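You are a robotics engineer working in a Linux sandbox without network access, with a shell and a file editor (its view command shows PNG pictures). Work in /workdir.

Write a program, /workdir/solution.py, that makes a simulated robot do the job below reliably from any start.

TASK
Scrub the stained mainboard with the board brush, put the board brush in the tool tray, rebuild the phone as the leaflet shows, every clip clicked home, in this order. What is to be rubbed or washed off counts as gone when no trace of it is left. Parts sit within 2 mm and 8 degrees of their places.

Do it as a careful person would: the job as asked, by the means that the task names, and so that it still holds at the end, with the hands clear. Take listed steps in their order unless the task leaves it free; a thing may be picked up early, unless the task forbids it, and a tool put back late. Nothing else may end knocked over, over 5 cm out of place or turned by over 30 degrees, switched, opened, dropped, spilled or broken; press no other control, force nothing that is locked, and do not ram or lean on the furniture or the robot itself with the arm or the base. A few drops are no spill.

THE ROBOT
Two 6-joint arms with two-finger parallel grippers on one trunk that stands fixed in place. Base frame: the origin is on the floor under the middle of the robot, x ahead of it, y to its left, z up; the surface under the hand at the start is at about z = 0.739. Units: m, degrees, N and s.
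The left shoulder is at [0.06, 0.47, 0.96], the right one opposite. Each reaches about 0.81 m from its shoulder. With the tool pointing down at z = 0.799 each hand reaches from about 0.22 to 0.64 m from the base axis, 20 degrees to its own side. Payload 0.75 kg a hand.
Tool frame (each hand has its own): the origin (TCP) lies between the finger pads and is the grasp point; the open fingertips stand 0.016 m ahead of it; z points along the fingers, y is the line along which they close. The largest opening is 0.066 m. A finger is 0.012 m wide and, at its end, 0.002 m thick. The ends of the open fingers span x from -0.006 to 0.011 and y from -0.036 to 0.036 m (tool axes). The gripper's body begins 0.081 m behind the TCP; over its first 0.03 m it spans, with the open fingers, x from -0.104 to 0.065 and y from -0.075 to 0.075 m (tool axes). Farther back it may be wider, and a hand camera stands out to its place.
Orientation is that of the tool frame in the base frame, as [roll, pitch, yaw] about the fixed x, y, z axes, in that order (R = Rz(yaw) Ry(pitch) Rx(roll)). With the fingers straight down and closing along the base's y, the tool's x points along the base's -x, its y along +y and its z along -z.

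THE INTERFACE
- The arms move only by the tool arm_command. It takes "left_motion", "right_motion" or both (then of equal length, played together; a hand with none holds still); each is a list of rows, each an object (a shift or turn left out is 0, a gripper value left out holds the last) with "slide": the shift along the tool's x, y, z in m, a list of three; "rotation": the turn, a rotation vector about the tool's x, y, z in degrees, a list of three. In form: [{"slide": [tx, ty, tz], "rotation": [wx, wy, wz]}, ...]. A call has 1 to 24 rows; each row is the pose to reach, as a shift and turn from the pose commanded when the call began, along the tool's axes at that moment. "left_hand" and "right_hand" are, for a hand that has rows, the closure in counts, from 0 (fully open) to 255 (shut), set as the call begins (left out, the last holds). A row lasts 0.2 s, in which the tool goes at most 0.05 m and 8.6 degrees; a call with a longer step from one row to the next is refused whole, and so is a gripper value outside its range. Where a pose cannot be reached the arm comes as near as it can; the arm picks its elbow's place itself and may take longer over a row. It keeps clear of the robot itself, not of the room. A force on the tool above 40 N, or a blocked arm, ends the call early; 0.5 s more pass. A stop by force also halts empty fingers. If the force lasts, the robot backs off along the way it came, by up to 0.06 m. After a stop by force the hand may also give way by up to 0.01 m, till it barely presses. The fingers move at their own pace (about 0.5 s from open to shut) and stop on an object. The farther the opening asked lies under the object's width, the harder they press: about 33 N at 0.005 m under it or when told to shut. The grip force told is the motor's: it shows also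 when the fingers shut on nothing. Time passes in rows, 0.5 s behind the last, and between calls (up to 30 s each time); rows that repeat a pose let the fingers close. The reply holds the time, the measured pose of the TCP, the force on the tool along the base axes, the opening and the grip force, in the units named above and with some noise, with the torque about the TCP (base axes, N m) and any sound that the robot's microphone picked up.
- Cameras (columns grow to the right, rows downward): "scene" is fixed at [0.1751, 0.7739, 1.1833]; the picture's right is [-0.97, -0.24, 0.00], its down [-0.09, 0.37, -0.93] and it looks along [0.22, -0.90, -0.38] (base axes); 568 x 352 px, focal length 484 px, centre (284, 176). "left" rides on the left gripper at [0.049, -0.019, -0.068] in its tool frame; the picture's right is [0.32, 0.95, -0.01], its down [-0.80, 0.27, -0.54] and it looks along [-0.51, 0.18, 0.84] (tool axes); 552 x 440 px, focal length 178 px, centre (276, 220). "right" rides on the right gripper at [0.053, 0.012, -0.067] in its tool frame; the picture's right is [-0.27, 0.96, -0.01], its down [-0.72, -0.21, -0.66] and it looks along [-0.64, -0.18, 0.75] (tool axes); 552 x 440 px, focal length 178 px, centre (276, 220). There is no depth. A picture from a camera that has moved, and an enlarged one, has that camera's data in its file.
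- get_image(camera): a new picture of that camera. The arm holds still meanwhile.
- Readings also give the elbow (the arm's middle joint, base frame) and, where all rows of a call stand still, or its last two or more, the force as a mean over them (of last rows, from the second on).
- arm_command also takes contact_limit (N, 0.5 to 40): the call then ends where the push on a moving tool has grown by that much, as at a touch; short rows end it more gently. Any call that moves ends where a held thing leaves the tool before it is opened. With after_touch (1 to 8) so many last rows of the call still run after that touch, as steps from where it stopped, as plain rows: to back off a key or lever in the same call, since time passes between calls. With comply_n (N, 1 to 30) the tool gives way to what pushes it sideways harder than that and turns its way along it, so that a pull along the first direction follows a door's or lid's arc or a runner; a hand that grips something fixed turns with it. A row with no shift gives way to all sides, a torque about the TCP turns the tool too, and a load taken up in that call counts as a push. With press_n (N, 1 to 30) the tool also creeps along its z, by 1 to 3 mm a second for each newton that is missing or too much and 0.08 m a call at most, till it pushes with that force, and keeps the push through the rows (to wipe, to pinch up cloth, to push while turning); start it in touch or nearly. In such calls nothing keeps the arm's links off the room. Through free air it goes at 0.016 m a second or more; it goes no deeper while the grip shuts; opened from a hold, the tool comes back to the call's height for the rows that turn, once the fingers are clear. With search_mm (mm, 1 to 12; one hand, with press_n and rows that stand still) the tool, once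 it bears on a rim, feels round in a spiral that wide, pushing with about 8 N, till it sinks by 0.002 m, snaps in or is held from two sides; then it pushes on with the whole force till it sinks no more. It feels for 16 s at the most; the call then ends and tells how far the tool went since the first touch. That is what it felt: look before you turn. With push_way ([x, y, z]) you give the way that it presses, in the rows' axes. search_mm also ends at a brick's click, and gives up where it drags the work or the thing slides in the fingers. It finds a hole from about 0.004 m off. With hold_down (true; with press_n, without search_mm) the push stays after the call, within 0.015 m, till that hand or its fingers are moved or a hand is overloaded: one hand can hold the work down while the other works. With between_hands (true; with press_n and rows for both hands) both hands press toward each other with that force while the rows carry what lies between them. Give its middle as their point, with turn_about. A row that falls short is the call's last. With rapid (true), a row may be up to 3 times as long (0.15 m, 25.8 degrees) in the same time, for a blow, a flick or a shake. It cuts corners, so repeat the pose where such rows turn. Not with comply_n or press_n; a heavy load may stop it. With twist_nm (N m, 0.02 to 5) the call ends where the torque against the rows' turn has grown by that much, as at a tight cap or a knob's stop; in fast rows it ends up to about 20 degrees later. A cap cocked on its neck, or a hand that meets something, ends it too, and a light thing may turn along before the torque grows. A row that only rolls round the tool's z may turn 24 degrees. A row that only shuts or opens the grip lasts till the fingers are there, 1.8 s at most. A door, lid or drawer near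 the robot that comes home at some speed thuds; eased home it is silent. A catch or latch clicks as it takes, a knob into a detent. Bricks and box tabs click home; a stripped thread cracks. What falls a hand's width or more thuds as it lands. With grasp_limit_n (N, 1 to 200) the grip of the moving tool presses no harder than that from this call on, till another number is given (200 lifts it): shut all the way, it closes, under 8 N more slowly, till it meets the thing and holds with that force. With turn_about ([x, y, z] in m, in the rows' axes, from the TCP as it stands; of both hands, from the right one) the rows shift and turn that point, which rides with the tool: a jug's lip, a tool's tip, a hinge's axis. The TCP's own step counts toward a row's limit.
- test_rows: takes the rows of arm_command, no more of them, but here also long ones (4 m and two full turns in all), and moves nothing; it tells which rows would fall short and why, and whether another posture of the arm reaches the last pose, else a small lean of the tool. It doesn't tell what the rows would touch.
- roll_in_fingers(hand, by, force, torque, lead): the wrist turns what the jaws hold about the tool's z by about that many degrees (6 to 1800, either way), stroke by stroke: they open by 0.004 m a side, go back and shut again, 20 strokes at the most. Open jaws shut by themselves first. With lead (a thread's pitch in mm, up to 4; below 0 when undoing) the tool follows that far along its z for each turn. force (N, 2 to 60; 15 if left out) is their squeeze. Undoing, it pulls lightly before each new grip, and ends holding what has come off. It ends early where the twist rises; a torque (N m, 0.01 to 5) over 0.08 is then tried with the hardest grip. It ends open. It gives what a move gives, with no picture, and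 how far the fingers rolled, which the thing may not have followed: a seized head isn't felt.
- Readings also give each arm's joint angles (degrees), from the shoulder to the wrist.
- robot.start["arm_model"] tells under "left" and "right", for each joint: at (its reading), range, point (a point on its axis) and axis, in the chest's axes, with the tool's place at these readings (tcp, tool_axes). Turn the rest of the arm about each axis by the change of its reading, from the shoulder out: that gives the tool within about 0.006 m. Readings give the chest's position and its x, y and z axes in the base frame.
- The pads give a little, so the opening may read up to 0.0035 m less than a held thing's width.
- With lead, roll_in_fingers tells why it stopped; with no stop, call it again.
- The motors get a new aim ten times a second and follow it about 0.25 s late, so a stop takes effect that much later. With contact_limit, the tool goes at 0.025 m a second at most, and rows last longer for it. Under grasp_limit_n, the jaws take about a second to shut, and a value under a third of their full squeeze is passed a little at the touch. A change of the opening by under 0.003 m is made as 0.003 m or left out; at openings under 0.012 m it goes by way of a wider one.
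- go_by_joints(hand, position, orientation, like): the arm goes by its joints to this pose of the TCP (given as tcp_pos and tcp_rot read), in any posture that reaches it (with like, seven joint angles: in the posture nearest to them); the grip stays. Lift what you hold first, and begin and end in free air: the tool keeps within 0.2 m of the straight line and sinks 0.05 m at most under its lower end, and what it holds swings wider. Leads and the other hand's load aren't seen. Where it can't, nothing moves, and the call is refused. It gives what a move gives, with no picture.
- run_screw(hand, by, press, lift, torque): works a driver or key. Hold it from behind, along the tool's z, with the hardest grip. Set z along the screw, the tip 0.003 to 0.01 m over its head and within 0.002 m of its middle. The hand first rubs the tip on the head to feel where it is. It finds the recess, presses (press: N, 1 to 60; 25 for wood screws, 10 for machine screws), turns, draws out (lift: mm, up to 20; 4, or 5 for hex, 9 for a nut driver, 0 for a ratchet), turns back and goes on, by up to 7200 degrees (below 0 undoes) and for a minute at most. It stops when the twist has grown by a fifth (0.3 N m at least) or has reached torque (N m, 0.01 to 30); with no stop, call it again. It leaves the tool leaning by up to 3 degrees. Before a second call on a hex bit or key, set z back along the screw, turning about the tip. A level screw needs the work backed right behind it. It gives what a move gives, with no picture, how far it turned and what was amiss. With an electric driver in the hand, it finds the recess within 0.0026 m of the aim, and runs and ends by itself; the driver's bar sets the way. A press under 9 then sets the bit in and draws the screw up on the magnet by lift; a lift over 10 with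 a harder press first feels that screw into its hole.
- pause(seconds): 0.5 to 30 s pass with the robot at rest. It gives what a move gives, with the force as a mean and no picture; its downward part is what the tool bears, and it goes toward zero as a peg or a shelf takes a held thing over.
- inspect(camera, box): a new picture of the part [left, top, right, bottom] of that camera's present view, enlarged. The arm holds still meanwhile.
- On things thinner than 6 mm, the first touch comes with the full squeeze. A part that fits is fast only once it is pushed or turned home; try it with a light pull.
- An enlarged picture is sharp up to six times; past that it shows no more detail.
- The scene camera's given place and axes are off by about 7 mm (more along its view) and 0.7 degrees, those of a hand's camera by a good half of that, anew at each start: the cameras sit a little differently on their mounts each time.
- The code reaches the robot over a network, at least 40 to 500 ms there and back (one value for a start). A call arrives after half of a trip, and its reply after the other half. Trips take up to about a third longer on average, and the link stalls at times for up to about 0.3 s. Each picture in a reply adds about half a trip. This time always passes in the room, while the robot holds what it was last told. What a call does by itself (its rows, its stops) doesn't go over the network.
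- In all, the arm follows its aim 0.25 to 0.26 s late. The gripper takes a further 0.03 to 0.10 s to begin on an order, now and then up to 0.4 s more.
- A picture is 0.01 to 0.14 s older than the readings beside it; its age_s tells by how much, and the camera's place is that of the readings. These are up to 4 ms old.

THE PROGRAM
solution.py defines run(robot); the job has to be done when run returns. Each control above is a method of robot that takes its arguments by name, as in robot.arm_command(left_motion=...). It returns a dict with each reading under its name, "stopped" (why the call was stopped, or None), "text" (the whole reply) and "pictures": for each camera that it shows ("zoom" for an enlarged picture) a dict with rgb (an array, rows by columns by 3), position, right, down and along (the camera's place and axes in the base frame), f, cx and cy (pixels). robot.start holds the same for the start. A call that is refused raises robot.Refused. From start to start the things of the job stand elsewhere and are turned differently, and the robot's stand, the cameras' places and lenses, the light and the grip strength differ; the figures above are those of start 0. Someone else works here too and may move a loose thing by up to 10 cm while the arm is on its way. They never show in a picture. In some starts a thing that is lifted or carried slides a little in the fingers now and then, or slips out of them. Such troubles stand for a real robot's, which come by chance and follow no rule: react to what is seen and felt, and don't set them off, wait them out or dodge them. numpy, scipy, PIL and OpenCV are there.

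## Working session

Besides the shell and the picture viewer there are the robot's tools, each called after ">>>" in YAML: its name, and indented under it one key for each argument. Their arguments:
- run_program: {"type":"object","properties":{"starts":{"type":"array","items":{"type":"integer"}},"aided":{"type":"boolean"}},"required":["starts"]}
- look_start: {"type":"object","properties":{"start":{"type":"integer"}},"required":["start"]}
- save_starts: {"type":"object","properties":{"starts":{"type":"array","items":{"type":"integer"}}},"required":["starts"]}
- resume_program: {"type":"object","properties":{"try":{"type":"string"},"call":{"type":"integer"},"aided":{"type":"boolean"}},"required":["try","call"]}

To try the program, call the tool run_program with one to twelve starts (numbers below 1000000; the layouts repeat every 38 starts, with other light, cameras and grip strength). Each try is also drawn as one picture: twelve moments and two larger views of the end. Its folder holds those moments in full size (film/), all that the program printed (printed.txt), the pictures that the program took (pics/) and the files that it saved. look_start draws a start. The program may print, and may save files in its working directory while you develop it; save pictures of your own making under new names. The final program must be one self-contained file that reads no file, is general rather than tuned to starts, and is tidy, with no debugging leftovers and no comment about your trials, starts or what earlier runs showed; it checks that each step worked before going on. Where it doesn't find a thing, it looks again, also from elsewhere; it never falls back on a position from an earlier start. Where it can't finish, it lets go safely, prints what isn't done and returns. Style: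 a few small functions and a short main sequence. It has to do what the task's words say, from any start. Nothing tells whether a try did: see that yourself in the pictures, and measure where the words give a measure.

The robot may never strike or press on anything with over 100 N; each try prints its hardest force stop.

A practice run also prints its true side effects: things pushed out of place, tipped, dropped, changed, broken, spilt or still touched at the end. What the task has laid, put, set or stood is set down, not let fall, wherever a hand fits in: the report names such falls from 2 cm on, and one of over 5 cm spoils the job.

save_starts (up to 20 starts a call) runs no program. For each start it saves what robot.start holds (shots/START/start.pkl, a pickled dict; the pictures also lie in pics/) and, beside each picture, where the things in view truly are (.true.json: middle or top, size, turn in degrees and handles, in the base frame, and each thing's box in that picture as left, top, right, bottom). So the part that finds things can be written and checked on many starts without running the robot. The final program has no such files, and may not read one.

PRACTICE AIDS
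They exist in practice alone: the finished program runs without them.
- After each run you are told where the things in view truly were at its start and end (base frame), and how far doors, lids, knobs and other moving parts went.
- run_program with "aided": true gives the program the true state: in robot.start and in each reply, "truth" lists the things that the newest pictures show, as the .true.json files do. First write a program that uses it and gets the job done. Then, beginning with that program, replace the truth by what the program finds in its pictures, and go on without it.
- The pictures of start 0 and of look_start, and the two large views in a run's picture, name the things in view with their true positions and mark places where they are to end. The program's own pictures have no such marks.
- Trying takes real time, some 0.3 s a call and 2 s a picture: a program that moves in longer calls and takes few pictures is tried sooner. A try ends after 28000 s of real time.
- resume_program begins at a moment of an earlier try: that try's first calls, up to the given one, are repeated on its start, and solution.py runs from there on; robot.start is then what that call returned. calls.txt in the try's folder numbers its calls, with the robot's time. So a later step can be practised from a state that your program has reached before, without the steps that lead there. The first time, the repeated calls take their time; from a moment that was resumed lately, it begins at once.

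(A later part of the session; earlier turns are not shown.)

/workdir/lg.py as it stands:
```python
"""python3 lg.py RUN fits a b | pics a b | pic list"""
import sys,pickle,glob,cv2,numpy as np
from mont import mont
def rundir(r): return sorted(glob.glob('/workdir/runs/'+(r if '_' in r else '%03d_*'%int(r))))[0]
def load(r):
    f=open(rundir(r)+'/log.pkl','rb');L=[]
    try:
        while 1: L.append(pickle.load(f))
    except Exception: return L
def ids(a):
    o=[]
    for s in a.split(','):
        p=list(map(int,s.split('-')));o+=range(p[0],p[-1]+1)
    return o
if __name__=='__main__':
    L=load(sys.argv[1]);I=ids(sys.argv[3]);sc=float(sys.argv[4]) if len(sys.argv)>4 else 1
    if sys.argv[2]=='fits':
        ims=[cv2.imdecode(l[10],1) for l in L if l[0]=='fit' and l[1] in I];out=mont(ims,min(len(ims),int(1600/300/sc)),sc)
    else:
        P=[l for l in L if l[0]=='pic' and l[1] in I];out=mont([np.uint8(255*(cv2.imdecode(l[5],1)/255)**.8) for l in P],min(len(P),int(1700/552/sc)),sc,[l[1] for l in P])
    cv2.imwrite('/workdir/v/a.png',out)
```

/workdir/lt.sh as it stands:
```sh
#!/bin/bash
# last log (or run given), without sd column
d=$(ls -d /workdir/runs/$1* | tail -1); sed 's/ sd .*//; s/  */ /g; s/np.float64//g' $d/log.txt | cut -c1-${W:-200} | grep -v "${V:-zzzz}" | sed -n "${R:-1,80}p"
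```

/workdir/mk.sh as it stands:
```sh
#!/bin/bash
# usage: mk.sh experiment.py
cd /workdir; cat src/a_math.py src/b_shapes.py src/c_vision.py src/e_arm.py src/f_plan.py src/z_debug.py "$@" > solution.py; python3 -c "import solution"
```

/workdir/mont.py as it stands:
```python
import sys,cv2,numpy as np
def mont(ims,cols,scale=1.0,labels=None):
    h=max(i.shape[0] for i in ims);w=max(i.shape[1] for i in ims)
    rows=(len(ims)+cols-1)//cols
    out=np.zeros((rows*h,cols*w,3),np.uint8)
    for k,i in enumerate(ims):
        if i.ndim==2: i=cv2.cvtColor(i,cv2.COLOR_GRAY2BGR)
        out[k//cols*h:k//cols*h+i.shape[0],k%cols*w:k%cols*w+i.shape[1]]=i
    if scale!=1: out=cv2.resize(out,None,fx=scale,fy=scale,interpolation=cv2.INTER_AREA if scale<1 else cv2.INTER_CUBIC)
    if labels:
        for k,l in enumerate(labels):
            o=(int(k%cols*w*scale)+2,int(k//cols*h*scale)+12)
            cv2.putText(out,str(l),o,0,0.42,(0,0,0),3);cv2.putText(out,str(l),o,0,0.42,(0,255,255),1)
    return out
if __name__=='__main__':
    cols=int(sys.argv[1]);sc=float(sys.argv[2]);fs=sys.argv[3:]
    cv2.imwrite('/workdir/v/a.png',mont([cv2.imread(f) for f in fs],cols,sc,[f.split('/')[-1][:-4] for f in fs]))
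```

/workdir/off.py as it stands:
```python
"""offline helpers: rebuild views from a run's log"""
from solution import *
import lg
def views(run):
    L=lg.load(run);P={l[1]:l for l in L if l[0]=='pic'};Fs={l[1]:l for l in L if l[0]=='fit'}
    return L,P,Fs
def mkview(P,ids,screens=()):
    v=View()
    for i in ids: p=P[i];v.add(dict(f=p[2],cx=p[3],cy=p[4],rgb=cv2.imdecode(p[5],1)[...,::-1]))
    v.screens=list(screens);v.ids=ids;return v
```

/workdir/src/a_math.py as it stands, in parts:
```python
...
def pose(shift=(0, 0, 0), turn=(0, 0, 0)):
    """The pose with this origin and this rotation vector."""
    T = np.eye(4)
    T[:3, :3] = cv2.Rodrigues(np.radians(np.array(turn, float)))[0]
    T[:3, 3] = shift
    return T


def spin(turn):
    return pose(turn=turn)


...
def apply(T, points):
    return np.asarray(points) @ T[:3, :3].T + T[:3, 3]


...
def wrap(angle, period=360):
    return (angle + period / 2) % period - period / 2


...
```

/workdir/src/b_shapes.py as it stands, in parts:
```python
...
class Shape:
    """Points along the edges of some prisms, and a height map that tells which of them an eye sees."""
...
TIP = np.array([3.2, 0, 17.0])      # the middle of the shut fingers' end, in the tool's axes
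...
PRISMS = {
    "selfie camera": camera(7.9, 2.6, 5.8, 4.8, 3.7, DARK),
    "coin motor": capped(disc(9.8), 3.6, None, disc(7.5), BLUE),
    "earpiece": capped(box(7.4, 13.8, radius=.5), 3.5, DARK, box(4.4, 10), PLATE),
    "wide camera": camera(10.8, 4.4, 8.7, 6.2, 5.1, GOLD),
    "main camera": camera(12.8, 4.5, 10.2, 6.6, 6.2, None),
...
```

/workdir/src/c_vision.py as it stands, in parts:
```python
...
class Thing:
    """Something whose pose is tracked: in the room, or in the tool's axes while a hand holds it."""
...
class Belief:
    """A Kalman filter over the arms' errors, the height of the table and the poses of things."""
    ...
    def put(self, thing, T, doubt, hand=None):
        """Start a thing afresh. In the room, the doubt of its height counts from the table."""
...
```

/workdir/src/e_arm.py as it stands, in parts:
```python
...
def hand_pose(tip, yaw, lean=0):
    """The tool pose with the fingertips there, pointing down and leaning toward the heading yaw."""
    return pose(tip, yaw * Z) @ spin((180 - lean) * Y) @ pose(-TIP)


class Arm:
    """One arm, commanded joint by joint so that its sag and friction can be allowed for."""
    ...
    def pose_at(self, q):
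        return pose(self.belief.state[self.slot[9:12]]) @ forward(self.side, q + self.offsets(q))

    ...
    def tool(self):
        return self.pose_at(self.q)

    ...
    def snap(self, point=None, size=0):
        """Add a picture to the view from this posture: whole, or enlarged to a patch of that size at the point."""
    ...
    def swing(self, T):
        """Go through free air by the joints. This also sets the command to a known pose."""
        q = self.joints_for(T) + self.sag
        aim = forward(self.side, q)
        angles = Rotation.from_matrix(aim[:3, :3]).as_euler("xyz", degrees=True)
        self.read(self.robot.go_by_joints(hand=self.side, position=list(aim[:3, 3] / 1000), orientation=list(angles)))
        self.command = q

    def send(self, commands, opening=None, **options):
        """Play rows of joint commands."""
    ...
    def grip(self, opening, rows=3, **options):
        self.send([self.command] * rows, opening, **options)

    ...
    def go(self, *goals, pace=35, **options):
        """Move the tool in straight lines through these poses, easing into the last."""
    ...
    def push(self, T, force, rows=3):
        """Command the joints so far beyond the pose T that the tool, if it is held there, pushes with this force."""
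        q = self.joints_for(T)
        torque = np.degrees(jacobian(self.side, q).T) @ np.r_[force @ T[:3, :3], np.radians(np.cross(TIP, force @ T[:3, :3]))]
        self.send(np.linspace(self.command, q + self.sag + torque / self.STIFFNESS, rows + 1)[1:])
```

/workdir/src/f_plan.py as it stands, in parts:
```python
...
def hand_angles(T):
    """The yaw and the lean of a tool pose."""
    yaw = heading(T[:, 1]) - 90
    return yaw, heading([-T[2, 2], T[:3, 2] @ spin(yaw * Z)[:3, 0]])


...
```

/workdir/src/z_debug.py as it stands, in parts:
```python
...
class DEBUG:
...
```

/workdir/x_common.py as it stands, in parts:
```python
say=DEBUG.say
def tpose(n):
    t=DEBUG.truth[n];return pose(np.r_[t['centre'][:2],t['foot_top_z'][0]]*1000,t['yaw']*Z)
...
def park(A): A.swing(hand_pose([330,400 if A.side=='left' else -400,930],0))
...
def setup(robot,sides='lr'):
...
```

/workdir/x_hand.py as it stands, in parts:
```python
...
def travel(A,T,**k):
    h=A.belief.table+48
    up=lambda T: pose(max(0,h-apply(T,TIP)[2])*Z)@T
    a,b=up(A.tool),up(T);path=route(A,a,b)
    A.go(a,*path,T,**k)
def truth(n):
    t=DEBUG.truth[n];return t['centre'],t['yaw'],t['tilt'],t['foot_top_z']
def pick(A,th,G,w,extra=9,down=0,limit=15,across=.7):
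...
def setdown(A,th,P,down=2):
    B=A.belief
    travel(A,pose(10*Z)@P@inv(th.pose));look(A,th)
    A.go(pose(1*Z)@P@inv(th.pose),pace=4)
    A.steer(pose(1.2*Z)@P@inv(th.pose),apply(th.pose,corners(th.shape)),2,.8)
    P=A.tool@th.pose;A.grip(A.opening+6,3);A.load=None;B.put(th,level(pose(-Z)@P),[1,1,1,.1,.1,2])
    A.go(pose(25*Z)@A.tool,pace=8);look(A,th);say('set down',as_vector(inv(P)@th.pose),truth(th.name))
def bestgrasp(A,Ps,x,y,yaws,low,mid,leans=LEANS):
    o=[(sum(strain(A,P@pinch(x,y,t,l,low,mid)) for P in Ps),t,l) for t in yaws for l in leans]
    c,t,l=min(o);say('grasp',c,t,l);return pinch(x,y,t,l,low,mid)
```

```bash
cd /workdir && R=4,9 ./lt.sh; V=' fit \|grasp\|=====x' R=2,70 W=170 ./lt.sh
```

```text
[20] fit 4 pic 8 r phone frame q 0.76 s 1.2 [-8.56 -4.01 4.09 -1.12 2. -0.88]
[24] fit 5 pic 10 r phone frame q 0.77 s 3.4 [-0.19 -0.39 -0.28 0.2 0.21 0.03]
[28] fit 6 pic 12 r phone frame q 0.71 s 4.2 [ 0.66 -0.53 -0.28 0.11 0.26 -0.12]
[32] fit 7 pic 14 r phone frame q 0.74 s 2.2 [-1.9 0.18 0.55 -0.09 0.07 -0.04]
[36] fit 8 pic 16 r phone frame q 0.77 s 1.9 [ 0.45 0.12 0.04 0. 0.06 -0. ]
[36] cal [ 0.25 0.12 -0.27 -1.55 1.78 -0.46 0.12 -1.3 -0.3 2.9 2.24 -0.67 0.07 1.22 -5.1 0.31 -0.04 0.06] 744.3379672448201 [ 473.9 68.89 764.34 -0. 0.01 -105.42]
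[36] ===== board shield -3 ([0.494, -0.242, 0.758], 88.0, 0, [0.757, 0.758])
[42] steer 0 from [-0.45 -0.13 -1.34 0.08 -0.02 -0.06] to [-0.45 -0.13 -1.34 0.08 -0.02 -0.06] q [27. 42. 82. 1. 55. 30.]
[46] steer 3 from [ 1.32 -0.19 2.16 0.08 -0.39 -0.07] to [ 0.51 -0.16 0.14 0.01 -0.16 0.01] q [27. 42. 82. 2. 54. 30.]
[47] before [-0.05 -0.56 0.11 -0.16 -0.07 -0. ] ([0.494, -0.242, 0.758], 88.0, 0, [0.757, 0.758]) [-10.1 -4.2 3.3]
[48] opening 31.9 13.1 [-9. -5.4 3.1]
[53] held [ 0.12 -0.08 0.18 -0.06 -0. -0.14] 31.9 ([0.496, -0.241, 0.786], 88.0, 0, [0.785, 0.787])
[66] steer 12 from [-0. 0. -5.68 0.21 0.13 -0. ] to [-0.57 -0.37 -0.55 0.11 0.25 -0.03] q [27. 42. 82. 1. 54. 30.]
[70] back ([0.495, -0.241, 0.758], 87.0, 0, [0.757, 0.758])
[70] ===== board shield -1.8 ([0.495, -0.241, 0.758], 87.0, 0, [0.757, 0.758])
[79] steer 3 from [ 2.01 -0.22 -0.55 0.01 -0.14 0.14] to [0.72 0.31 0.01 0.14 0.21 0.18] q [27. 42. 82. 1. 55. 30.]
[80] steer 0 from [-0.03 0.1 0.35 0.08 0.16 -0.1 ] to [-0.03 0.1 0.35 0.08 0.16 -0.1 ] q [27. 42. 82. 1. 54. 30.]
[82] before [ 0.05 0.09 0.37 0.18 0.03 -0.1 ] ([0.495, -0.241, 0.758], 87.0, 0, [0.757, 0.758]) [-8.9 -4.5 2.2]
[83] opening 31.9 12.5 [-8.9 -5.2 1.9]
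[87] held [ 0.11 0.07 0.34 0.09 0.17 -0.11] 31.9 ([0.497, -0.24, 0.784], 87.0, 0, [0.784, 0.785])
[93] steer 5 from [-0. 0. -4.67 0.11 0.23 0. ] to [ 0.35 -0.1 0.04 0.02 0.09 0.09] q [27. 43. 81. 2. 54. 30.]
[97] back ([0.497, -0.239, 0.758], 87.0, 0, [0.757, 0.758])
[97] ===== board shield -1 ([0.497, -0.239, 0.758], 87.0, 0, [0.757, 0.758])
[104] steer 1 from [-1.71 -0.4 -2.79 -0.2 0.29 0.01] to [-0.09 -0.44 0.02 -0.21 -0.15 0. ] q [27. 42. 80. 2. 56. 30.]
[107] steer 2 from [-0.8 0.26 -0.16 0.14 0.08 -0.31] to [-0.13 0.1 -0.35 0.13 -0.1 -0.21] q [27. 43. 81. 1. 55. 30.]
[108] before [ 0.11 0.2 -0.3 -0.03 -0.15 -0.17] ([0.497, -0.239, 0.758], 87.0, 0, [0.757, 0.758]) [ 4.4 0.6 -1.5]
[109] opening 31.6 15.9 [-1.4 -1.3 0.3]
[111] TEXT ['stopped in row 3 (right hand): the held thing left the tool; the commanded pose is now the measured one']
[111] FAILED stopped in row 3 (right hand): the held thing left the tool; the commanded pose is now the measured one
[115] back ([0.496, -0.24, 0.758], 87.0, 0, [0.757, 0.758])
[115] ===== board shield -0.3 ([0.496, -0.24, 0.758], 87.0, 0, [0.757, 0.758])
[125] steer 4 from [-3.54 0.31 -9.65 0.1 0.89 0.22] to [ 0.11 0.15 0.85 0.11 -0.22 0.09] q [27. 42. 81. 1. 56. 31.]
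[129] steer 3 from [-0.39 -1.04 -0.03 -0.38 0.01 -0.02] to [-0.67 0.36 -0.35 0.03 0.1 0.09] q [27. 43. 81. 1. 55. 30.]
[130] before [-0.07 0.84 -0.25 0.09 0.05 0.09] ([0.496, -0.24, 0.758], 87.0, 0, [0.757, 0.758]) [ 4. 2.1 -2.7]
[131] opening 31.7 13.2 [4. 1.6 0.6]
[133] TEXT ['stopped in row 3 (right hand): the held thing left the tool; the commanded pose is now the measured one']
[133] FAILED stopped in row 3 (right hand): the held thing left the tool; the commanded pose is now the measured one
[137] back ([0.496, -0.238, 0.759], 90.0, 19, [0.748, 0.77])
[137] ===== link ribbon -2.5 ([0.453, -0.137, 0.758], 93.0, 0, [0.757, 0.759])
[144] steer 1 from [-0.6 1.18 -2.78 0.19 -0.01 0.05] to [ 0.42 0.45 1.3 0.01 -0.35 -0.28] q [ 40. 45. 76. 1. 58. -53.]
[147] steer 2 from [-0.76 0.58 -1.65 0.27 0.13 0.25] to [ 0.5 0.22 -0.5 0.11 -0.2 0.2 ] q [ 40. 45. 76. 1. 57. -52.]
[148] before [ 0.37 -0.42 -0.44 -0.1 -0.21 0.21] ([0.453, -0.137, 0.758], 93.0, 0, [0.757, 0.759]) [-4.1 -4.2 2.3]
[149] opening 5.1000000000000005 16.9 [ 0.4 -0.3 3.1]
[154] held [ 0.79 0.03 -0.54 0.08 -0.62 0.21] 5.1000000000000005 ([0.455, -0.137, 0.785], 93.0, 0, [0.784, 0.786])
[156] steer 1 from [-0. 0. -2.94 -0.02 0.26 0. ] to [ 0.2 0.45 0.24 0.09 0.15 -0.08] q [ 40. 45. 76. 1. 57. -52.]
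[160] back ([0.453, -0.139, 0.758], 93.0, 0, [0.757, 0.759])
[160] ===== link ribbon -1 ([0.453, -0.139, 0.758], 93.0, 0, [0.757, 0.759])
[166] steer 0 from [ 0.3 -0.49 -0.44 -0.06 -0.13 0.08] to [ 0.3 -0.49 -0.44 -0.06 -0.13 0.08] q [ 40. 44. 76. 2. 58. -53.]
[176] steer 9 from [-0.88 0.91 -1.12 0.11 0.21 -0.03] to [ 0.14 0.81 0.14 0.03 0.07 -0.15] q [ 40. 45. 76. 1. 57. -53.]
[177] before [ 0.7 0.37 0.11 0.07 0.03 -0.12] ([0.453, -0.139, 0.758], 93.0, 0, [0.757, 0.759]) [ 2.1 1.9 -1. ]
[178] opening 5.1000000000000005 17.3 [2.9 2.4 0.6]
[182] held [ 0.5 0.03 0.02 0.14 -0.21 0.1 ] 5.1000000000000005 ([0.454, -0.139, 0.784], 93.0, 0, [0.783, 0.785])
[187] steer 4 from [ 0. -0. -4.69 -0.15 0.38 0. ] to [ 0.45 -0.14 -0.25 -0.15 0.22 -0.05] q [ 40. 45. 77. 1. 57. -53.]
[191] back ([0.454, -0.14, 0.758], 93.0, 0, [0.757, 0.759])
[191] ===== link ribbon 0 ([0.454, -0.14, 0.758], 93.0, 0, [0.757, 0.759])
[198] steer 1 from [-0.76 -0.37 -3.6 -0.13 0.2 -0.26] to [-0.66 0.06 -1.02 0.02 0.13 -0.37] q [ 40. 44. 76. 1. 58. -53.]
[206] steer 7 from [ 1.21 0.36 0.45 0.12 -0.43 -0.25] to [ 0.51 0.35 -0.09 0.15 -0.99 0.04] q [ 40. 46. 75. 1. 59. -53.]
[207] before [ 0.68 -0.08 -0.09 -0.7 -0.68 0.04] ([0.454, -0.14, 0.758], 93.0, 0, [0.757, 0.759]) [-6.1 -7.2 3.3]
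[208] opening 5.1000000000000005 17.1 [-5.1 -3.6 3.1]
[212] held [-0.11 -0.04 -0.2 -0.46 -1.38 0.18] 5.1000000000000005 ([0.456, -0.138, 0.784], 93.0, 1, [0.783, 0.785])
[223] steer 10 from [ 0. -0. -6.47 -0.65 1.24 0.01] to [ 0.23 0.36 -0. 0.49 1.2 0.05] q [ 41. 46. 75. -0. 58. -52.]
[227] back ([0.465, -0.137, 0.749], 93.0, 180, [0.748, 0.75])
[227] ===== back cover -2.5 ([0.614, -0.186, 0.761], 83.0, 0, [0.76, 0.762])
[240] steer 7 from [ 1.4 -0.26 -1.87 -0.27 -0.09 -0.15] to [ 0.58 -0.16 -0.18 -0.24 -0.02 -0.15] q [ 24. 55. 55. 2. 68. -58.]
[241] steer 0 from [ 0.3 -0.44 0.23 0.13 -0. -0.16] to [ 0.3 -0.44 0.23 0.13 -0. -0.16] q [ 24. 55. 55. 1. 68. -58.]
[243] before [-0.41 -0.42 0.27 0.16 -0.06 -0.13] ([0.614, -0.186, 0.761], 83.0, 0, [0.76, 0.762]) [-12.4 -6.4 2.2]
[244] opening 3.9 17.6 [-8.7 -4.1 2.9]
[248] held [-0.44 0.6 0.28 0.31 -0.05 -0.12] 3.9 ([0.613, -0.186, 0.786], 83.0, 0, [0.785, 0.788])
[256] steer 7 from [-0. -0. -2.06 -0.09 -0.13 -0. ] to [ 0.22 -0.29 0.03 -0.24 -0.28 0.09] q [ 24. 55. 56. 2. 68. -58.]
[260] back ([0.612, -0.187, 0.761], 83.0, 0, [0.76, 0.762])
```

```bash
cd /workdir
cat > x4.py <<'E'
def run(robot):
    robot,B,L,R,F=setup(robot,'r');A=R
    for n,w,x,y,yaws,spot in (('board shield',32.2,0,-8,(90,270),(420,-370)),('link ribbon',6,0,0,(0,180),(480,-400)),('camera bezel',19,0,0,(0,180),(420,-450)),('back cover',6,-55,31.6,(0,180),(500,-520))):
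        th=Thing(n,Shape(PRISMS[n]));B.put(th,tpose(n),[1,1,.5,.05,.05,1.5]);say('=====',n,truth(n))
        G=bestgrasp(A,[th.pose],x,y,yaws,-2.3,.6,[0,10])
        S=pose([*spot,B.table],(15-yaws[0])*Z)
        pick(A,th,G,w,7)
        setdown(A,th,pose(2.3*Z)@S)
        for lean,down in ((0,3),(20,3),(35,3))+(((0,15),(20,15)) if 'shi' in n else ()):
            B.put(th,tpose(n),[2,2,.5,.05,.05,2]);say('--',lean,down)
            G=bestgrasp(A,[th.pose],x,y,yaws,0,.6,[lean])
            try: pick(A,th,G,w,7,down=down);setdown(A,th,S)
            except Trouble as e:
                say('FAILED',e);A.grip(w+6);A.load=None;A.go(pose(25*Z)@A.tool,pace=8);A.snap();say('back',truth(n))
E
./mk.sh x_common.py x_hand.py x4.py
```

```text
(no output)
```

>>> run_program:
  starts: [36]
  aided: true

```text
start 36: the program crashed; ended at 55 s after 55 calls; force stops 0; side effects: phone shield is still touched; picture: runs/023_start36/film.png
truly, at the start (base frame, m): board brush middle [0.294, 0.141, 0.752], turned -71.0 degrees; stained mainboard middle [0.403, 0.383, 0.759], turned -81.0 degrees; tool tray top [0.35, -0.09, 0.748], turned -78.0 degrees; charging board middle [0.458, 0.316, 0.759], turned -66.0 degrees; flat battery middle [0.532, -0.136, 0.759], turned 81.0 degrees; wide camera middle [0.373, 0.448, 0.757], turned 52.0 degrees; loudspeaker middle [0.395, 0.308, 0.759], turned -56.0 degrees; link ribbon middle [0.453, -0.137, 0.758], turned 93.0 degrees; board shield middle [0.494, -0.242, 0.758], turned 88.0 degrees; fingerprint sensor middle [0.401, 0.251, 0.758], turned -81.0 degrees; back cover middle [0.614, -0.186, 0.761], turned 83.0 degrees; camera bezel middle [0.551, -0.243, 0.758], turned 85.0 degrees; tool tray middle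 [0.35, -0.09, 0.755], turned -78.0 degrees; phone frame middle [0.474, 0.069, 0.769], turned -105.0 degrees; phone jig middle [0.474, 0.069, 0.757], turned -105.0 degrees; small parts tray middle [0.456, 0.341, 0.752], turned -81.0 degrees
truly, at the end (base frame, m): board brush middle [0.294, 0.141, 0.752], turned -71.0 degrees; stained mainboard middle [0.403, 0.383, 0.759], turned -81.0 degrees; tool tray top [0.35, -0.09, 0.748], turned -78.0 degrees; charging board middle [0.458, 0.316, 0.759], turned -66.0 degrees; flat battery middle [0.532, -0.136, 0.759], turned 81.0 degrees; wide camera middle [0.373, 0.448, 0.757], turned 52.0 degrees; loudspeaker middle [0.395, 0.308, 0.759], turned -56.0 degrees; link ribbon middle [0.453, -0.137, 0.758], turned 93.0 degrees; board shield middle [0.498, -0.239, 0.786], turned 88.0 degrees; fingerprint sensor middle [0.401, 0.251, 0.758], turned -81.0 degrees; back cover middle [0.614, -0.186, 0.761], turned 83.0 degrees; camera bezel middle [0.551, -0.243, 0.758], turned 85.0 degrees; large parts tray middle [0.541, -0.187, 0.753], turned -87.0 degrees; red banana plug middle [0.61, -0.393, 0.749], turned 100.0 degrees; yellow banana plug middle [0.614, -0.413, 0.749], turned 100.0 degrees; tool tray middle [0.35, -0.09, 0.755], turned -78.0 degrees
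Traceback (most recent call last):
  File "solution.py", line 1039, in run
    setdown(A,th,pose(2.3*Z)@S)
    ~~~~~~~^^^^^^^^^^^^^^^^^^^^
  File "solution.py", line 1024, in setdown
    travel(A,pose(10*Z)@P@inv(th.pose));look(A,th)
    ~~~~~~^^^^^^^^^^^^^^^^^^^^^^^^^^^^^
  File "solution.py", line 1002, in travel
    A.go(a,*path,T,**k)
    ~~~~^^^^^^^^^^^^^^^
TypeError: Value after * must be an iterable, not NoneType
```

```bash
cd /workdir && V=' fit \|grasp\|steer\|TEXT\|set down' R=2,90 W=130 ./lt.sh
```

```text
[34] ===== board shield ([0.494, -0.242, 0.758], 88.0, 0, [0.757, 0.758])
[50] before [-0.1 0.36 0.23 -0.11 -0.18 -0.14] ([0.494, -0.242, 0.758], 88.0, 0, [0.757, 0.758]) [-10.3 -5.1 2. ]
[51] opening 31.9 12.7 [-8.9 -4. 2.8]
[55] held [ 0.13 0.47 0.15 -0.18 0.09 -0.13] 31.9 ([0.498, -0.239, 0.786], 88.0, 0, [0.785, 0.787])
```

```bash
cd /workdir && sed -i 's/(15-yaws\[0\])\*Z/(15-hand_angles(G)[0])*Z/; s/(420,-370)/(540,-370)/; s/(480,-400)/(530,-440)/; s/(420,-450)/(540,-490)/; s/(500,-520)/(430,-520)/; s/(35,3))+/(30,3))[:2+("back" not in n)]+/' x4.py; ./mk.sh x_common.py x_hand.py x4.py
```

```text
(no output)
```

>>> run_program:
  starts: [36]
  aided: true

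```text
start 36: the program crashed; ended at 106 s after 108 calls; force stops 0; side effects: none; picture: runs/024_start36/film.png
truly, at the start (base frame, m): board brush middle [0.294, 0.141, 0.752], turned -71.0 degrees; stained mainboard middle [0.403, 0.383, 0.759], turned -81.0 degrees; tool tray top [0.35, -0.09, 0.748], turned -78.0 degrees; charging board middle [0.458, 0.316, 0.759], turned -66.0 degrees; flat battery middle [0.532, -0.136, 0.759], turned 81.0 degrees; wide camera middle [0.373, 0.448, 0.757], turned 52.0 degrees; loudspeaker middle [0.395, 0.308, 0.759], turned -56.0 degrees; link ribbon middle [0.453, -0.137, 0.758], turned 93.0 degrees; board shield middle [0.494, -0.242, 0.758], turned 88.0 degrees; fingerprint sensor middle [0.401, 0.251, 0.758], turned -81.0 degrees; back cover middle [0.614, -0.186, 0.761], turned 83.0 degrees; camera bezel middle [0.551, -0.243, 0.758], turned 85.0 degrees; tool tray middle [0.35, -0.09, 0.755], turned -78.0 degrees; phone frame middle [0.474, 0.069, 0.769], turned -105.0 degrees; phone jig middle [0.474, 0.069, 0.757], turned -105.0 degrees; small parts tray middle [0.456, 0.341, 0.752], turned -81.0 degrees
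truly, at the end (base frame, m): board brush middle [0.294, 0.141, 0.752], turned -71.0 degrees; stained mainboard middle [0.403, 0.383, 0.759], turned -81.0 degrees; tool tray top [0.35, -0.09, 0.748], turned -78.0 degrees; charging board middle [0.458, 0.316, 0.759], turned -66.0 degrees; flat battery middle [0.532, -0.136, 0.759], turned 81.0 degrees; wide camera middle [0.373, 0.448, 0.757], turned 52.0 degrees; loudspeaker middle [0.395, 0.308, 0.759], turned -56.0 degrees; link ribbon middle [0.453, -0.137, 0.758], turned 93.0 degrees; board shield middle [0.54, -0.37, 0.745], turned 105.0 degrees; fingerprint sensor middle [0.401, 0.251, 0.758], turned -81.0 degrees; back cover middle [0.614, -0.186, 0.761], turned 83.0 degrees; camera bezel middle [0.551, -0.243, 0.758], turned 85.0 degrees; red banana plug middle [0.61, -0.393, 0.749], turned 100.0 degrees; yellow banana plug middle [0.614, -0.413, 0.749], turned 100.0 degrees; grey barrel plug middle [0.63, -0.351, 0.749], turned 90.0 degrees; black banana plug middle [0.617, -0.432, 0.749], turned 100.0 degrees
Traceback (most recent call last):
  File "solution.py", line 1043, in run
    try: pick(A,th,G,w,7,down=down);setdown(A,th,S)
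         ~~~~^^^^^^^^^^^^^^^^^^^^^^
  File "solution.py", line 1007, in pick
    travel(A,pose(35*Z)@th.pose@G,opening=min(66,w+extra));look(A,th,within=6)
    ~~~~~~^^^^^^^^^^^^^^^^^^^^^^^^^^^^^^^^^^^^^^^^^^^^^^^^
  File "solution.py", line 1002, in travel
    A.go(a,*path,T,**k)
    ~~~~^^^^^^^^^^^^^^^
TypeError: Value after * must be an iterable, not NoneType
```

```bash
cd /workdir && V=' fit \|grasp\|steer\|TEXT\|set down' R=2,90 W=130 ./lt.sh
```

```text
[35] ===== board shield ([0.494, -0.242, 0.758], 88.0, 0, [0.757, 0.758])
[45] before [ 0.31 -0.51 0.43 0.09 -0.05 0.12] ([0.494, -0.242, 0.758], 88.0, 0, [0.757, 0.758]) [0.8 0.5 3.7]
[46] opening 31.9 12.8 [-4.2 -2.4 4. ]
[50] held [ 0.07 -1.39 1.21 -0.34 -0.02 0.1 ] 31.9 ([0.493, -0.243, 0.782], 88.0, 0, [0.781, 0.783])
[59] -- 0 3
[70] before [ 0.29 -1.87 0.57 -0.36 -0.09 -0.1 ] ([0.541, -0.369, 0.745], 105.0, 0, [0.744, 0.746]) [-4.9 -0.3 0.5]
[71] opening 31.9 12.8 [ 0.2 -0.2 1.3]
[73] FAILED stopped in row 3 (right hand): the held thing left the tool; the commanded pose is now the measured one
[77] back ([0.542, -0.369, 0.745], 105.0, 0, [0.744, 0.746])
[77] -- 20 3
[92] before [ 0.91 -0.2 0.22 -0.13 -0.2 -0.07] ([0.542, -0.369, 0.745], 105.0, 0, [0.744, 0.746]) [ 5.1 0. -2. ]
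[93] opening 31.6 12.5 [6.7 1.5 0.7]
[97] held [ 0.15 -0.66 0.36 -0.31 -0.04 -0.17] 31.6 ([0.544, -0.371, 0.776], 105.0, 1, [0.775, 0.777])
[108] -- 30 3
```

```bash
cd /workdir && R=10,45 W=130 V='steer\|TEXT' ./lt.sh | grep fit | head -14; cat > x5.py <<'E'
def run(robot):
    robot,B,L,R,F=setup(robot,'r');A=R
    for o in (20,):
      for lean in (0,10,20,30,40,-10,-20,-30):
        T=hand_pose([590 if lean>0 else 450,-500,B.table+5*abs(np.sin(np.radians(lean)))],0,lean)
        travel(A,pose(10*Z)@T,opening=o);A.go(T,pace=4);out=[]
        for f in (8,16,8):
            A.push(T,-f*Z);out.append(np.array([hand_angles(A.tool)[1],A.tool[2,3]-B.table,A.force[2]]))
        say('touch',o,lean,*out)
        A.snap(A.tip,40)
'''
'''
E
./mk.sh x_common.py x_hand.py x5.py
```

```text
[38] fit 9 pic 17 r board shield q 0.67 s 1.5 [-0.7 1.32 0.62 -0.04 0.01 -0.22]
[41] fit 10 pic 18 r board shield q 0.69 s 2.0 [ 0.09 0.31 -0.35 0.04 0.05 0. ]
[45] fit 11 pic 19 r board shield q 0.71 s 0.8 [ 0.02 0.11 -0.06 0.01 0.02 -0.02]
[47] fit 12 pic 20 r board shield held q 0.72 s 2.7 [-0.27 -0.88 0.72 -0.46 -0.08 -0.01]
[50] fit 13 pic 21 r board shield held q 0.80 s 0.5 [ 0.04 0.02 0.13 0.03 0.11 -0. ]
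[53] fit 14 pic 22 r board shield held q 0.79 s 1.1 [ 0.03 0.06 0.11 0.14 0. -0.03]
[59] fit 15 pic 23 r board shield q 0.72 s 2.9 [-0.21 0.02 -3.09 0.01 0.02 -0.08]
[62] fit 16 pic 24 r board shield q 0.72 s 1.1 [ 0. 0.19 0.65 -0.02 0.02 -0.02]
[65] fit 17 pic 25 r board shield q 0.68 s 0.5 [ 0.05 0.07 -0.01 0.01 0.02 -0.01]
[70] fit 18 pic 26 r board shield q 0.75 s 0.6 [-0.01 -0.02 0.04 0.01 0.02 0.03]
[72] fit 19 pic 27 r board shield held q 0.75 s 0.6 [-0.15 0.18 -0.04 0.13 0.43 -0.04]
[80] fit 20 pic 29 r board shield q 0.68 s 0.7 [-0.19 1.22 0.22 -0. 0.02 0. ]
[83] fit 21 pic 30 r board shield q 0.59 s 1.4 [ 0.2 -0.09 -0.04 0.06 0.02 -0.01]
[92] fit 22 pic 31 r board shield q 0.63 s 0.5 [ 0.03 0.02 0.07 0.03 -0.01 -0.03]
```

>>> run_program:
  starts: [36]
  aided: true

```text
start 36: the program crashed; ended at 54 s after 46 calls; force stops 1, the hardest at 48 N; side effects: none; picture: runs/025_start36/film.png
truly, at the start (base frame, m): board brush middle [0.294, 0.141, 0.752], turned -71.0 degrees; stained mainboard middle [0.403, 0.383, 0.759], turned -81.0 degrees; tool tray top [0.35, -0.09, 0.748], turned -78.0 degrees; charging board middle [0.458, 0.316, 0.759], turned -66.0 degrees; flat battery middle [0.532, -0.136, 0.759], turned 81.0 degrees; wide camera middle [0.373, 0.448, 0.757], turned 52.0 degrees; loudspeaker middle [0.395, 0.308, 0.759], turned -56.0 degrees; link ribbon middle [0.453, -0.137, 0.758], turned 93.0 degrees; board shield middle [0.494, -0.242, 0.758], turned 88.0 degrees; fingerprint sensor middle [0.401, 0.251, 0.758], turned -81.0 degrees; back cover middle [0.614, -0.186, 0.761], turned 83.0 degrees; camera bezel middle [0.551, -0.243, 0.758], turned 85.0 degrees; tool tray middle [0.35, -0.09, 0.755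], turned -78.0 degrees; phone frame middle [0.474, 0.069, 0.769], turned -105.0 degrees; phone jig middle [0.474, 0.069, 0.757], turned -105.0 degrees; small parts tray middle [0.456, 0.341, 0.752], turned -81.0 degrees
truly, at the end (base frame, m): board brush middle [0.294, 0.141, 0.752], turned -71.0 degrees; stained mainboard middle [0.403, 0.383, 0.759], turned -81.0 degrees; tool tray top [0.35, -0.09, 0.748], turned -78.0 degrees; charging board middle [0.458, 0.316, 0.759], turned -66.0 degrees; flat battery middle [0.532, -0.136, 0.759], turned 81.0 degrees; wide camera middle [0.373, 0.448, 0.757], turned 52.0 degrees; loudspeaker middle [0.395, 0.308, 0.759], turned -56.0 degrees; link ribbon middle [0.453, -0.137, 0.758], turned 93.0 degrees; board shield middle [0.494, -0.242, 0.758], turned 88.0 degrees; fingerprint sensor middle [0.401, 0.251, 0.758], turned -81.0 degrees; back cover middle [0.614, -0.186, 0.761], turned 83.0 degrees; camera bezel middle [0.551, -0.243, 0.758], turned 85.0 degrees; white wide plug middle [0.626, -0.491, 0.749], turned 84.0 degrees; blue banana plug middle [0.621, -0.452, 0.749], turned 100.0 degrees; green banana plug middle [0.624, -0.472, 0.749], turned 100.0 degrees; black banana plug middle [0.617, -0.432, 0.749], turned 100.0 degrees
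Traceback (most recent call last):
  File "solution.py", line 1037, in run
    travel(A,pose(10*Z)@T,opening=o);A.go(T,pace=4);out=[]
    ~~~~~~^^^^^^^^^^^^^^^^^^^^^^^^^^
  File "solution.py", line 1002, in travel
    A.go(a,*path,T,**k)
    ~~~~^^^^^^^^^^^^^^^
  File "solution.py", line 769, in go
    self.follow(path, **options)
    ~~~~~~~~~~~^^^^^^^^^^^^^^^^^
  File "solution.py", line 754, in follow
    self.send(commands, **options)
    ~~~~~~~~~^^^^^^^^^^^^^^^^^^^^^
  File "solution.py", line 742, in send
    raise Trouble(self.reply["stopped"])
<run_path>.Trouble: stopped in row 3 (right hand): the force on the tool passed its limit at 48 N (the readings are from after the stop); the commanded pose is now the measured one
```

```bash
cd /workdir && V=' fit ' W=130 ./lt.sh
```

```text
[38] cal [ 0.25 0.14 -0.26 -1.56 1.73 -0.48 -0.31 -0.24 -0.18 2.85 2.2 -0.55 0.06 1.26 -5.15 0.33 -0.03 0.07] 744.3404821002154 [ 
[43] touch 20 0 [ 0.56 18.58 4.7 ] [-0.03 14.78 9.3 ] [-0.42 14.95 1.8 ]
[46] TEXT ['stopped in row 3 (right hand): the force on the tool passed its limit at 48 N (the readings are from after the stop); 
```

```bash
cd /workdir && cat > t2.py <<'E'
from off import *
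L=lg.load('25')
for l in [l for l in L if l[0]=='move'][-6:]: print(l[1],l[3],l[4],l[5],l[6][:3,3],l[7])
E
python3 t2.py; python3 lg.py 25 pics 17; tail -5 runs/025*/calls.txt; ls runs/025*/film; python3 - <<'E'
import cv2,glob,numpy as np
from mont import mont
a=cv2.imread('/workdir/v/a.png');fs=sorted(glob.glob('/workdir/runs/025*/film/*'))
cv2.imwrite('/workdir/v/a.png',mont([a]+[cv2.resize(cv2.imread(f),(600,440)) for f in fs[-2:]],3))
E
```

```text
39 [ -4.96  27.08 110.9    1.48  39.21  -4.16] [  0.07  26.66 110.88   2.18  39.28  -4.6 ] [-0.9 18.9 11.4] [ 459.01 -464.12  779.03] 45.1
40 [ -5.31  28.83 109.78   1.27  37.93  -3.83] [ -3.42  29.01 110.52   1.61  38.21  -3.79] [-9.9  5.7  5.7] [ 457.09 -489.49  764.19] 48.0
41 [ -5.07  28.71 110.83   1.47  37.97  -4.31] [ -3.44  29.11 110.7    1.49  37.88  -4.21] [0.8 5.  4.7] [ 456.5  -489.92  762.92] 49.2
42 [ -5.    29.38 111.2    1.48  37.93  -4.31] [ -3.52  29.39 111.25   1.31  37.62  -4.48] [5.3 3.5 9.3] [ 452.24 -490.59  759.12] 50.4
43 [ -5.07  28.71 110.83   1.47  37.97  -4.31] [ -3.61  29.4  111.19   1.78  38.09  -4.6 ] [-0.1  5.8  1.8] [ 451.03 -490.07  759.29] 51.5
46 [ -3.58  27.64 111.21   1.61  40.2   -4.8 ] [ -3.58  27.64 111.21   1.61  40.2   -4.8 ] [ 0.7 -0.5 -1. ] [ 449.52 -490.18  771.17] 53.7
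42 50.4 s arm_command
43 51.5 s arm_command
44 52.6 s pause
45 52.6 s inspect
46 53.7 s arm_command
00_0s.png
01_7s.png
02_14s.png
03_14s.png
04_21s.png
05_28s.png
06_33s.png
07_39s.png
08_45s.png
09_45s.png
10_50s.png
11_54s.png
```

View /workdir/v/a.png

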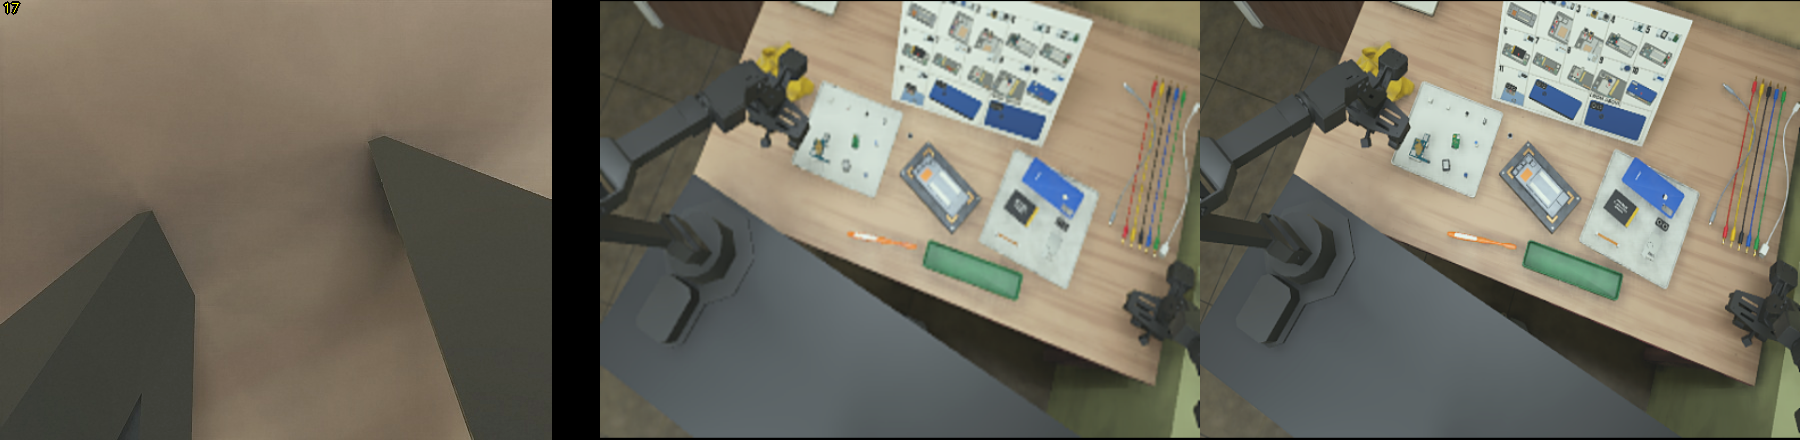

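```bash
cd /workdir
cat > t2.py <<'E'
from off import *
L=lg.load('22')
F=[l for l in L if l[0]=='follow']
for l in F[5::16]: print(l[1],l[4],l[5],np.round(l[6]))
for l in [l for l in L if l[0]=='steer' and len(l[2])>9][:2]:
    print(l[1])
    for (e,q,c),(e0,q0,c0) in zip(l[2][1:],l[2]): print(e0,'dq',q-q0,'lead',c-q)
E
python3 t2.py | sed 's/  */ /g'
```

```text
33 [-0.01 -1.22 -0.75 0. 0.08 -0. ] [0.32 0.97 0.78 0.06 0.31 0.27] [52. 61. 33. 2. 95. 1.]
62 [-0.05 -1.15 -0.72 0.1 0.12 -0.02] [0.31 0.77 0.63 0.14 0.1 0.27] [27. 42. 82. 1. 54. 30.]
91 [-0.06 -1.24 -0.56 0.04 0.04 -0.02] [0.32 0.89 0.34 0.08 0.05 0.18] [27. 43. 81. 1. 54. 30.]
125 [-0.06 -0.48 -0.18 0.17 0.06 -0.11] [0.33 1.14 0.44 0.2 0.11 0.4 ] [27. 42. 81. 1. 56. 31.]
161 [-0.06 -0.3 -0.1 0.29 -0.11 -0.26] [0.33 0.95 0.27 0.28 0.05 0.14] [ 40. 41. 76. 1. 61. -52.]
186 [-0.07 -0.33 -0.15 0.3 -0.09 -0.31] [0.33 0.78 0.37 0.19 0.05 0.17] [ 40. 45. 77. 1. 57. -53.]
214 [-0.04 -0.42 0.14 0.3 -0.3 -0.09] [0.35 0.82 0.48 0.3 0.16 0.23] [ 40. 46. 75. -0. 58. -52.]
237 [ 0. -0.43 0.09 0.02 -0.1 -0.03] [0.38 0.93 0.32 0.23 0.1 0.2 ] [ 24. 55. 55. 2. 68. -58.]
66
[-0. 0. -5.68 0.21 0.13 -0. ] dq [-0. 0.58 0.05 0.03 -1.02 0.02] lead [-0.05 -0.44 -0.77 -0.07 0.13 -0.04]
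[-1.46 -0.08 -0.37 0.19 0.52 0.04] dq [-0.02 0.1 0.02 -0.04 0.68 -0.03] lead [-0.03 -1.3 -0.75 0. -0.01 -0.31]
[ 1.61 0.22 0.49 0.22 -0.29 0. ] dq [ 0.01 0.02 -0.07 0.1 -0.16 0.02] lead [-0.06 -2.02 -0.65 0.13 -0.28 -0.04]
[ 0.58 -0.19 0.37 0.14 -0.08 0.07] dq [ 0. 0.03 -0.01 -0.38 -0.63 -0. ] lead [-0.05 -1.26 -0.72 0.08 0.28 -0.02]
[-1.71 0.99 0.68 0.45 0.54 -0.15] dq [ 0.01 -0.14 0. 0.07 0.53 -0.01] lead [-0.06 -1.92 -0.72 0.41 0.16 -0.02]
[-0.19 0.72 -0.56 0.39 0.14 -0.12] dq [ 0.01 0. 0.03 0.52 -0. 0.01] lead [-0.06 -0.41 -0.75 0.02 0.11 -0.03]
[-0.05 -1.02 -0.48 -0.04 0.11 0.17] dq [-0.03 -0.01 -0.02 -0.32 -0.2 -0.02] lead [-0.02 -1.18 -0.7 -0.05 0.31 -0. ]
[-0.98 0.28 -0.6 0.22 0.35 0. ] dq [ 0.01 -0.01 0.07 -0.08 -0.02 0.02] lead [-0.07 -0.35 -0.79 0.31 0.37 -0.05]
[-0.64 0.43 -0.41 0.29 0.31 -0.03] dq [ 0.01 0.18 0.03 0.49 0.42 -0.09] lead [-0.06 -0.51 -0.75 -0.11 -0.06 0.06]
[ 1.72 -1.17 1.15 -0.11 -0.32 0.15] dq [ 0.01 0.01 -0.01 -0.36 -0.14 0. ] lead [-0.06 -2.1 -0.71 -0.08 -0.21 -0.03]
[ 1.16 -0.09 1.24 0.19 -0.17 -0.06] dq [-0.02 -0.27 -0.09 0.08 -0.37 -0.03] lead [-0.04 -1.92 -0.63 -0.1 0.06 0. ]
[-1.78 -0.22 -1.37 0.12 0.56 -0.02] dq [0.01 0.09 0.03 0.01 0.19 0. ] lead [-0.07 -0.38 -0.75 -0.16 0.21 -0.03]
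176
[-0.88 0.91 -1.12 0.11 0.21 -0.03] dq [-0.01 0.22 -0.02 0.3 0.09 0.01] lead [-0.06 0.52 -0.07 0.54 -0.03 -0.55]
[ 0.1 0.04 0.74 -0.15 -0.07 0.14] dq [ 0.02 -0.54 0.19 -0.09 -0.48 0.03] lead [-0.09 -0.81 -0.28 0.38 0.38 -0.11]
[-2.44 0.16 -3.2 -0.08 0.77 0.11] dq [ 0. 0.24 0.06 -0.08 0.22 -0.03] lead [-0.07 0.62 -0.15 0.68 0.04 -0.54]
[-0.34 0.43 -0.79 -0.01 0.24 0.04] dq [ 0.01 0.01 -0.02 -0.02 -0.03 0.01] lead [-0.08 0.61 -0.07 0.74 -0.04 -0.34]
[-0.6 0.43 -0.83 0.01 0.29 0.03] dq [ 0. 0.03 -0.01 0. -0.06 0. ] lead [-0.07 0.61 -0.08 0.75 0.14 -0.57]
[-0.79 0.41 -0.61 0.01 0.33 0.03] dq [-0.01 -0.01 0.01 0.27 0.47 -0.02] lead [-0.06 -0.29 0.31 0.51 -0.49 -0.59]
[ 1. -0.33 -0.67 -0.22 -0.14 0.16] dq [-0.01 0.1 -0.02 -0.39 -0.43 -0.2 ] lead [-0.06 0.54 -0.03 0.21 -0.05 -0.41]
[-0.45 1. 0.11 0.11 0.22 -0.23] dq [-0.01 -0.01 0.02 0.09 0.26 -0.08] lead [-0.06 -0.3 -0.07 0.77 -0.04 -0.21]
[ 0.66 0.81 0.15 0.04 -0.05 -0.26] dq [-0. 0.01 -0.01 0. -0.12 0.1 ] lead [-0.07 -0.31 -0.04 0.84 -0.16 -0.17]
```

```bash
cd /workdir && cat > x5.py <<'E'
def run(robot):
    robot=DEBUG.wrap(robot);B=Belief(744)
    L=Arm(robot,B,'left');A=Arm(robot,B,'right')
    park(L);T=hand_pose([500,-150,810],35,10);A.swing(T)
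    u=spin(35*Z)[:3,:3]
    for step,rows in ((.01,1),(.03,1),(.06,1),(.12,1),(.06,3),(.06,8),(.06,20)):
        A.go(pose(10*Z)@T,T);A.send([A.q+A.SAG]);d=np.array([0,0,0,1,-1,0]);A.send([A.command+.5*d]);o=[]
        for i in range(14):
            p=A.tip;A.send(np.linspace(A.command,A.command+step*d,rows+1)[1:]);o.append((A.tip-p)@u)
        o=np.array(o);say(step,rows,'expect',(apply(A.pose_at(A.q+step*d),TIP)-A.tip)@u,'\n r',o[:,0],'\n t',o[:,1])
E
./mk.sh x_common.py x5.py
```

```text
(no output)
```

>>> run_program:
  starts: [36]
  aided: true

```text
start 36: the program ran to its end; ended at 175 s after 121 calls; force stops 0; side effects: none; picture: runs/026_start36/film.png
truly, at the start (base frame, m): board brush middle [0.294, 0.141, 0.752], turned -71.0 degrees; stained mainboard middle [0.403, 0.383, 0.759], turned -81.0 degrees; tool tray top [0.35, -0.09, 0.748], turned -78.0 degrees; charging board middle [0.458, 0.316, 0.759], turned -66.0 degrees; flat battery middle [0.532, -0.136, 0.759], turned 81.0 degrees; wide camera middle [0.373, 0.448, 0.757], turned 52.0 degrees; loudspeaker middle [0.395, 0.308, 0.759], turned -56.0 degrees; link ribbon middle [0.453, -0.137, 0.758], turned 93.0 degrees; board shield middle [0.494, -0.242, 0.758], turned 88.0 degrees; fingerprint sensor middle [0.401, 0.251, 0.758], turned -81.0 degrees; back cover middle [0.614, -0.186, 0.761], turned 83.0 degrees; camera bezel middle [0.551, -0.243, 0.758], turned 85.0 degrees; tool tray middle [0.35, -0.09, 0.755], turned -78.0 degrees; phone frame middle [0.474, 0.069, 0.769], turned -105.0 degrees; phone jig middle [0.474, 0.069, 0.757], turned -105.0 degrees; small parts tray middle [0.456, 0.341, 0.752], turned -81.0 degrees
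truly, at the end (base frame, m): board brush middle [0.294, 0.141, 0.752], turned -71.0 degrees; stained mainboard middle [0.403, 0.383, 0.759], turned -81.0 degrees; tool tray top [0.35, -0.09, 0.748], turned -78.0 degrees; charging board middle [0.458, 0.316, 0.759], turned -66.0 degrees; flat battery middle [0.532, -0.136, 0.759], turned 81.0 degrees; wide camera middle [0.373, 0.448, 0.757], turned 52.0 degrees; loudspeaker middle [0.395, 0.308, 0.759], turned -56.0 degrees; link ribbon middle [0.453, -0.137, 0.758], turned 93.0 degrees; board shield middle [0.494, -0.242, 0.758], turned 88.0 degrees; fingerprint sensor middle [0.401, 0.251, 0.758], turned -81.0 degrees; back cover middle [0.614, -0.186, 0.761], turned 83.0 degrees; camera bezel middle [0.551, -0.243, 0.758], turned 85.0 degrees; large parts tray middle [0.541, -0.187, 0.753], turned -87.0 degrees; tool tray middle [0.35, -0.09, 0.755], turned -78.0 degrees; phone frame middle [0.474, 0.069, 0.769], turned -105.0 degrees; phone jig middle [0.474, 0.069, 0.757], turned -105.0 degrees
```

```bash
cd /workdir && ./lt.sh
```

```text
[19] 0.01 1 expect [0.04 0.03 0.01] 
 r [ 0.47 0. 0. 0. 0. 0. 1.49 0.1 0. -0.06 0. 0. 0. -0.35] 
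 t [ 0.71 0. 0. 0. 0. 0. 0.86 0.02 -0.02 0.05 0. 0. 0. -0.07]
[36] 0.03 1 expect [0.11 0.09 0.02] 
 r [-0.06 0. 0.06 0.04 0. 0.53 0. 0. -0.06 0. 0. 0. 0. 0. ] 
 t [ 0.09 0. -0.05 0.07 0. 0.89 0. 0. 0.05 0. 0. 0. 0. 0. ]
[53] 0.06 1 expect [0.22 0.19 0.04] 
 r [ 0.31 0. 0. 0. 0. 0. -0.16 1.48 -0.26 -0.79 1.75 0. 0. -0.06] 
 t [ 0.2 0. 0. 0. 0. 0. -0. 0.95 0.35 0.27 0.53 0. 0. 0.05]
[70] 0.12 1 expect [0.44 0.36 0.1 ] 
 r [ 0.02 1.08 0. 1.51 -0.48 0.46 0.99 0. 1.68 0. 0.18 -0.54 0. 0.53] 
 t [ 0.27 0.73 0. 1.03 -0.01 0.69 0.03 0. 0.67 0. 0.72 0.06 0. 0.76]
[87] 0.06 3 expect [0.22 0.19 0.04] 
 r [ 1.38 0. -0.49 1.78 0.3 0. -0.1 0. 0. 0. -0.82 0.98 0. 0.04] 
 t [ 0.28 0. -0.01 2. 0.12 0. -0.02 0. 0. 0. 0.01 0.13 0. 0.07]
[104] 0.06 8 expect [0.22 0.18 0.05] 
 r [-0.36 -0.44 1.67 0. -0.39 0. 0. 1.64 0. 0. 0. 0. 0.37 0.04] 
 t [ 0.21 -0.27 1.03 0. 0.01 0. 0. 1.01 0. 0. 0. 0. 0.49 0.08]
[121] 0.06 20 expect [0.22 0.19 0.04] 
 r [-0.85 -0.54 0.71 -0.26 0.47 0.04 0. 0. 0. 0.33 -0. 2.42 0. -0.2 ] 
 t [-0.33 -0.06 0.88 -0.04 0.73 0.07 0. 0. 0. 0.81 -0.05 0.26 0. -0.12]
```

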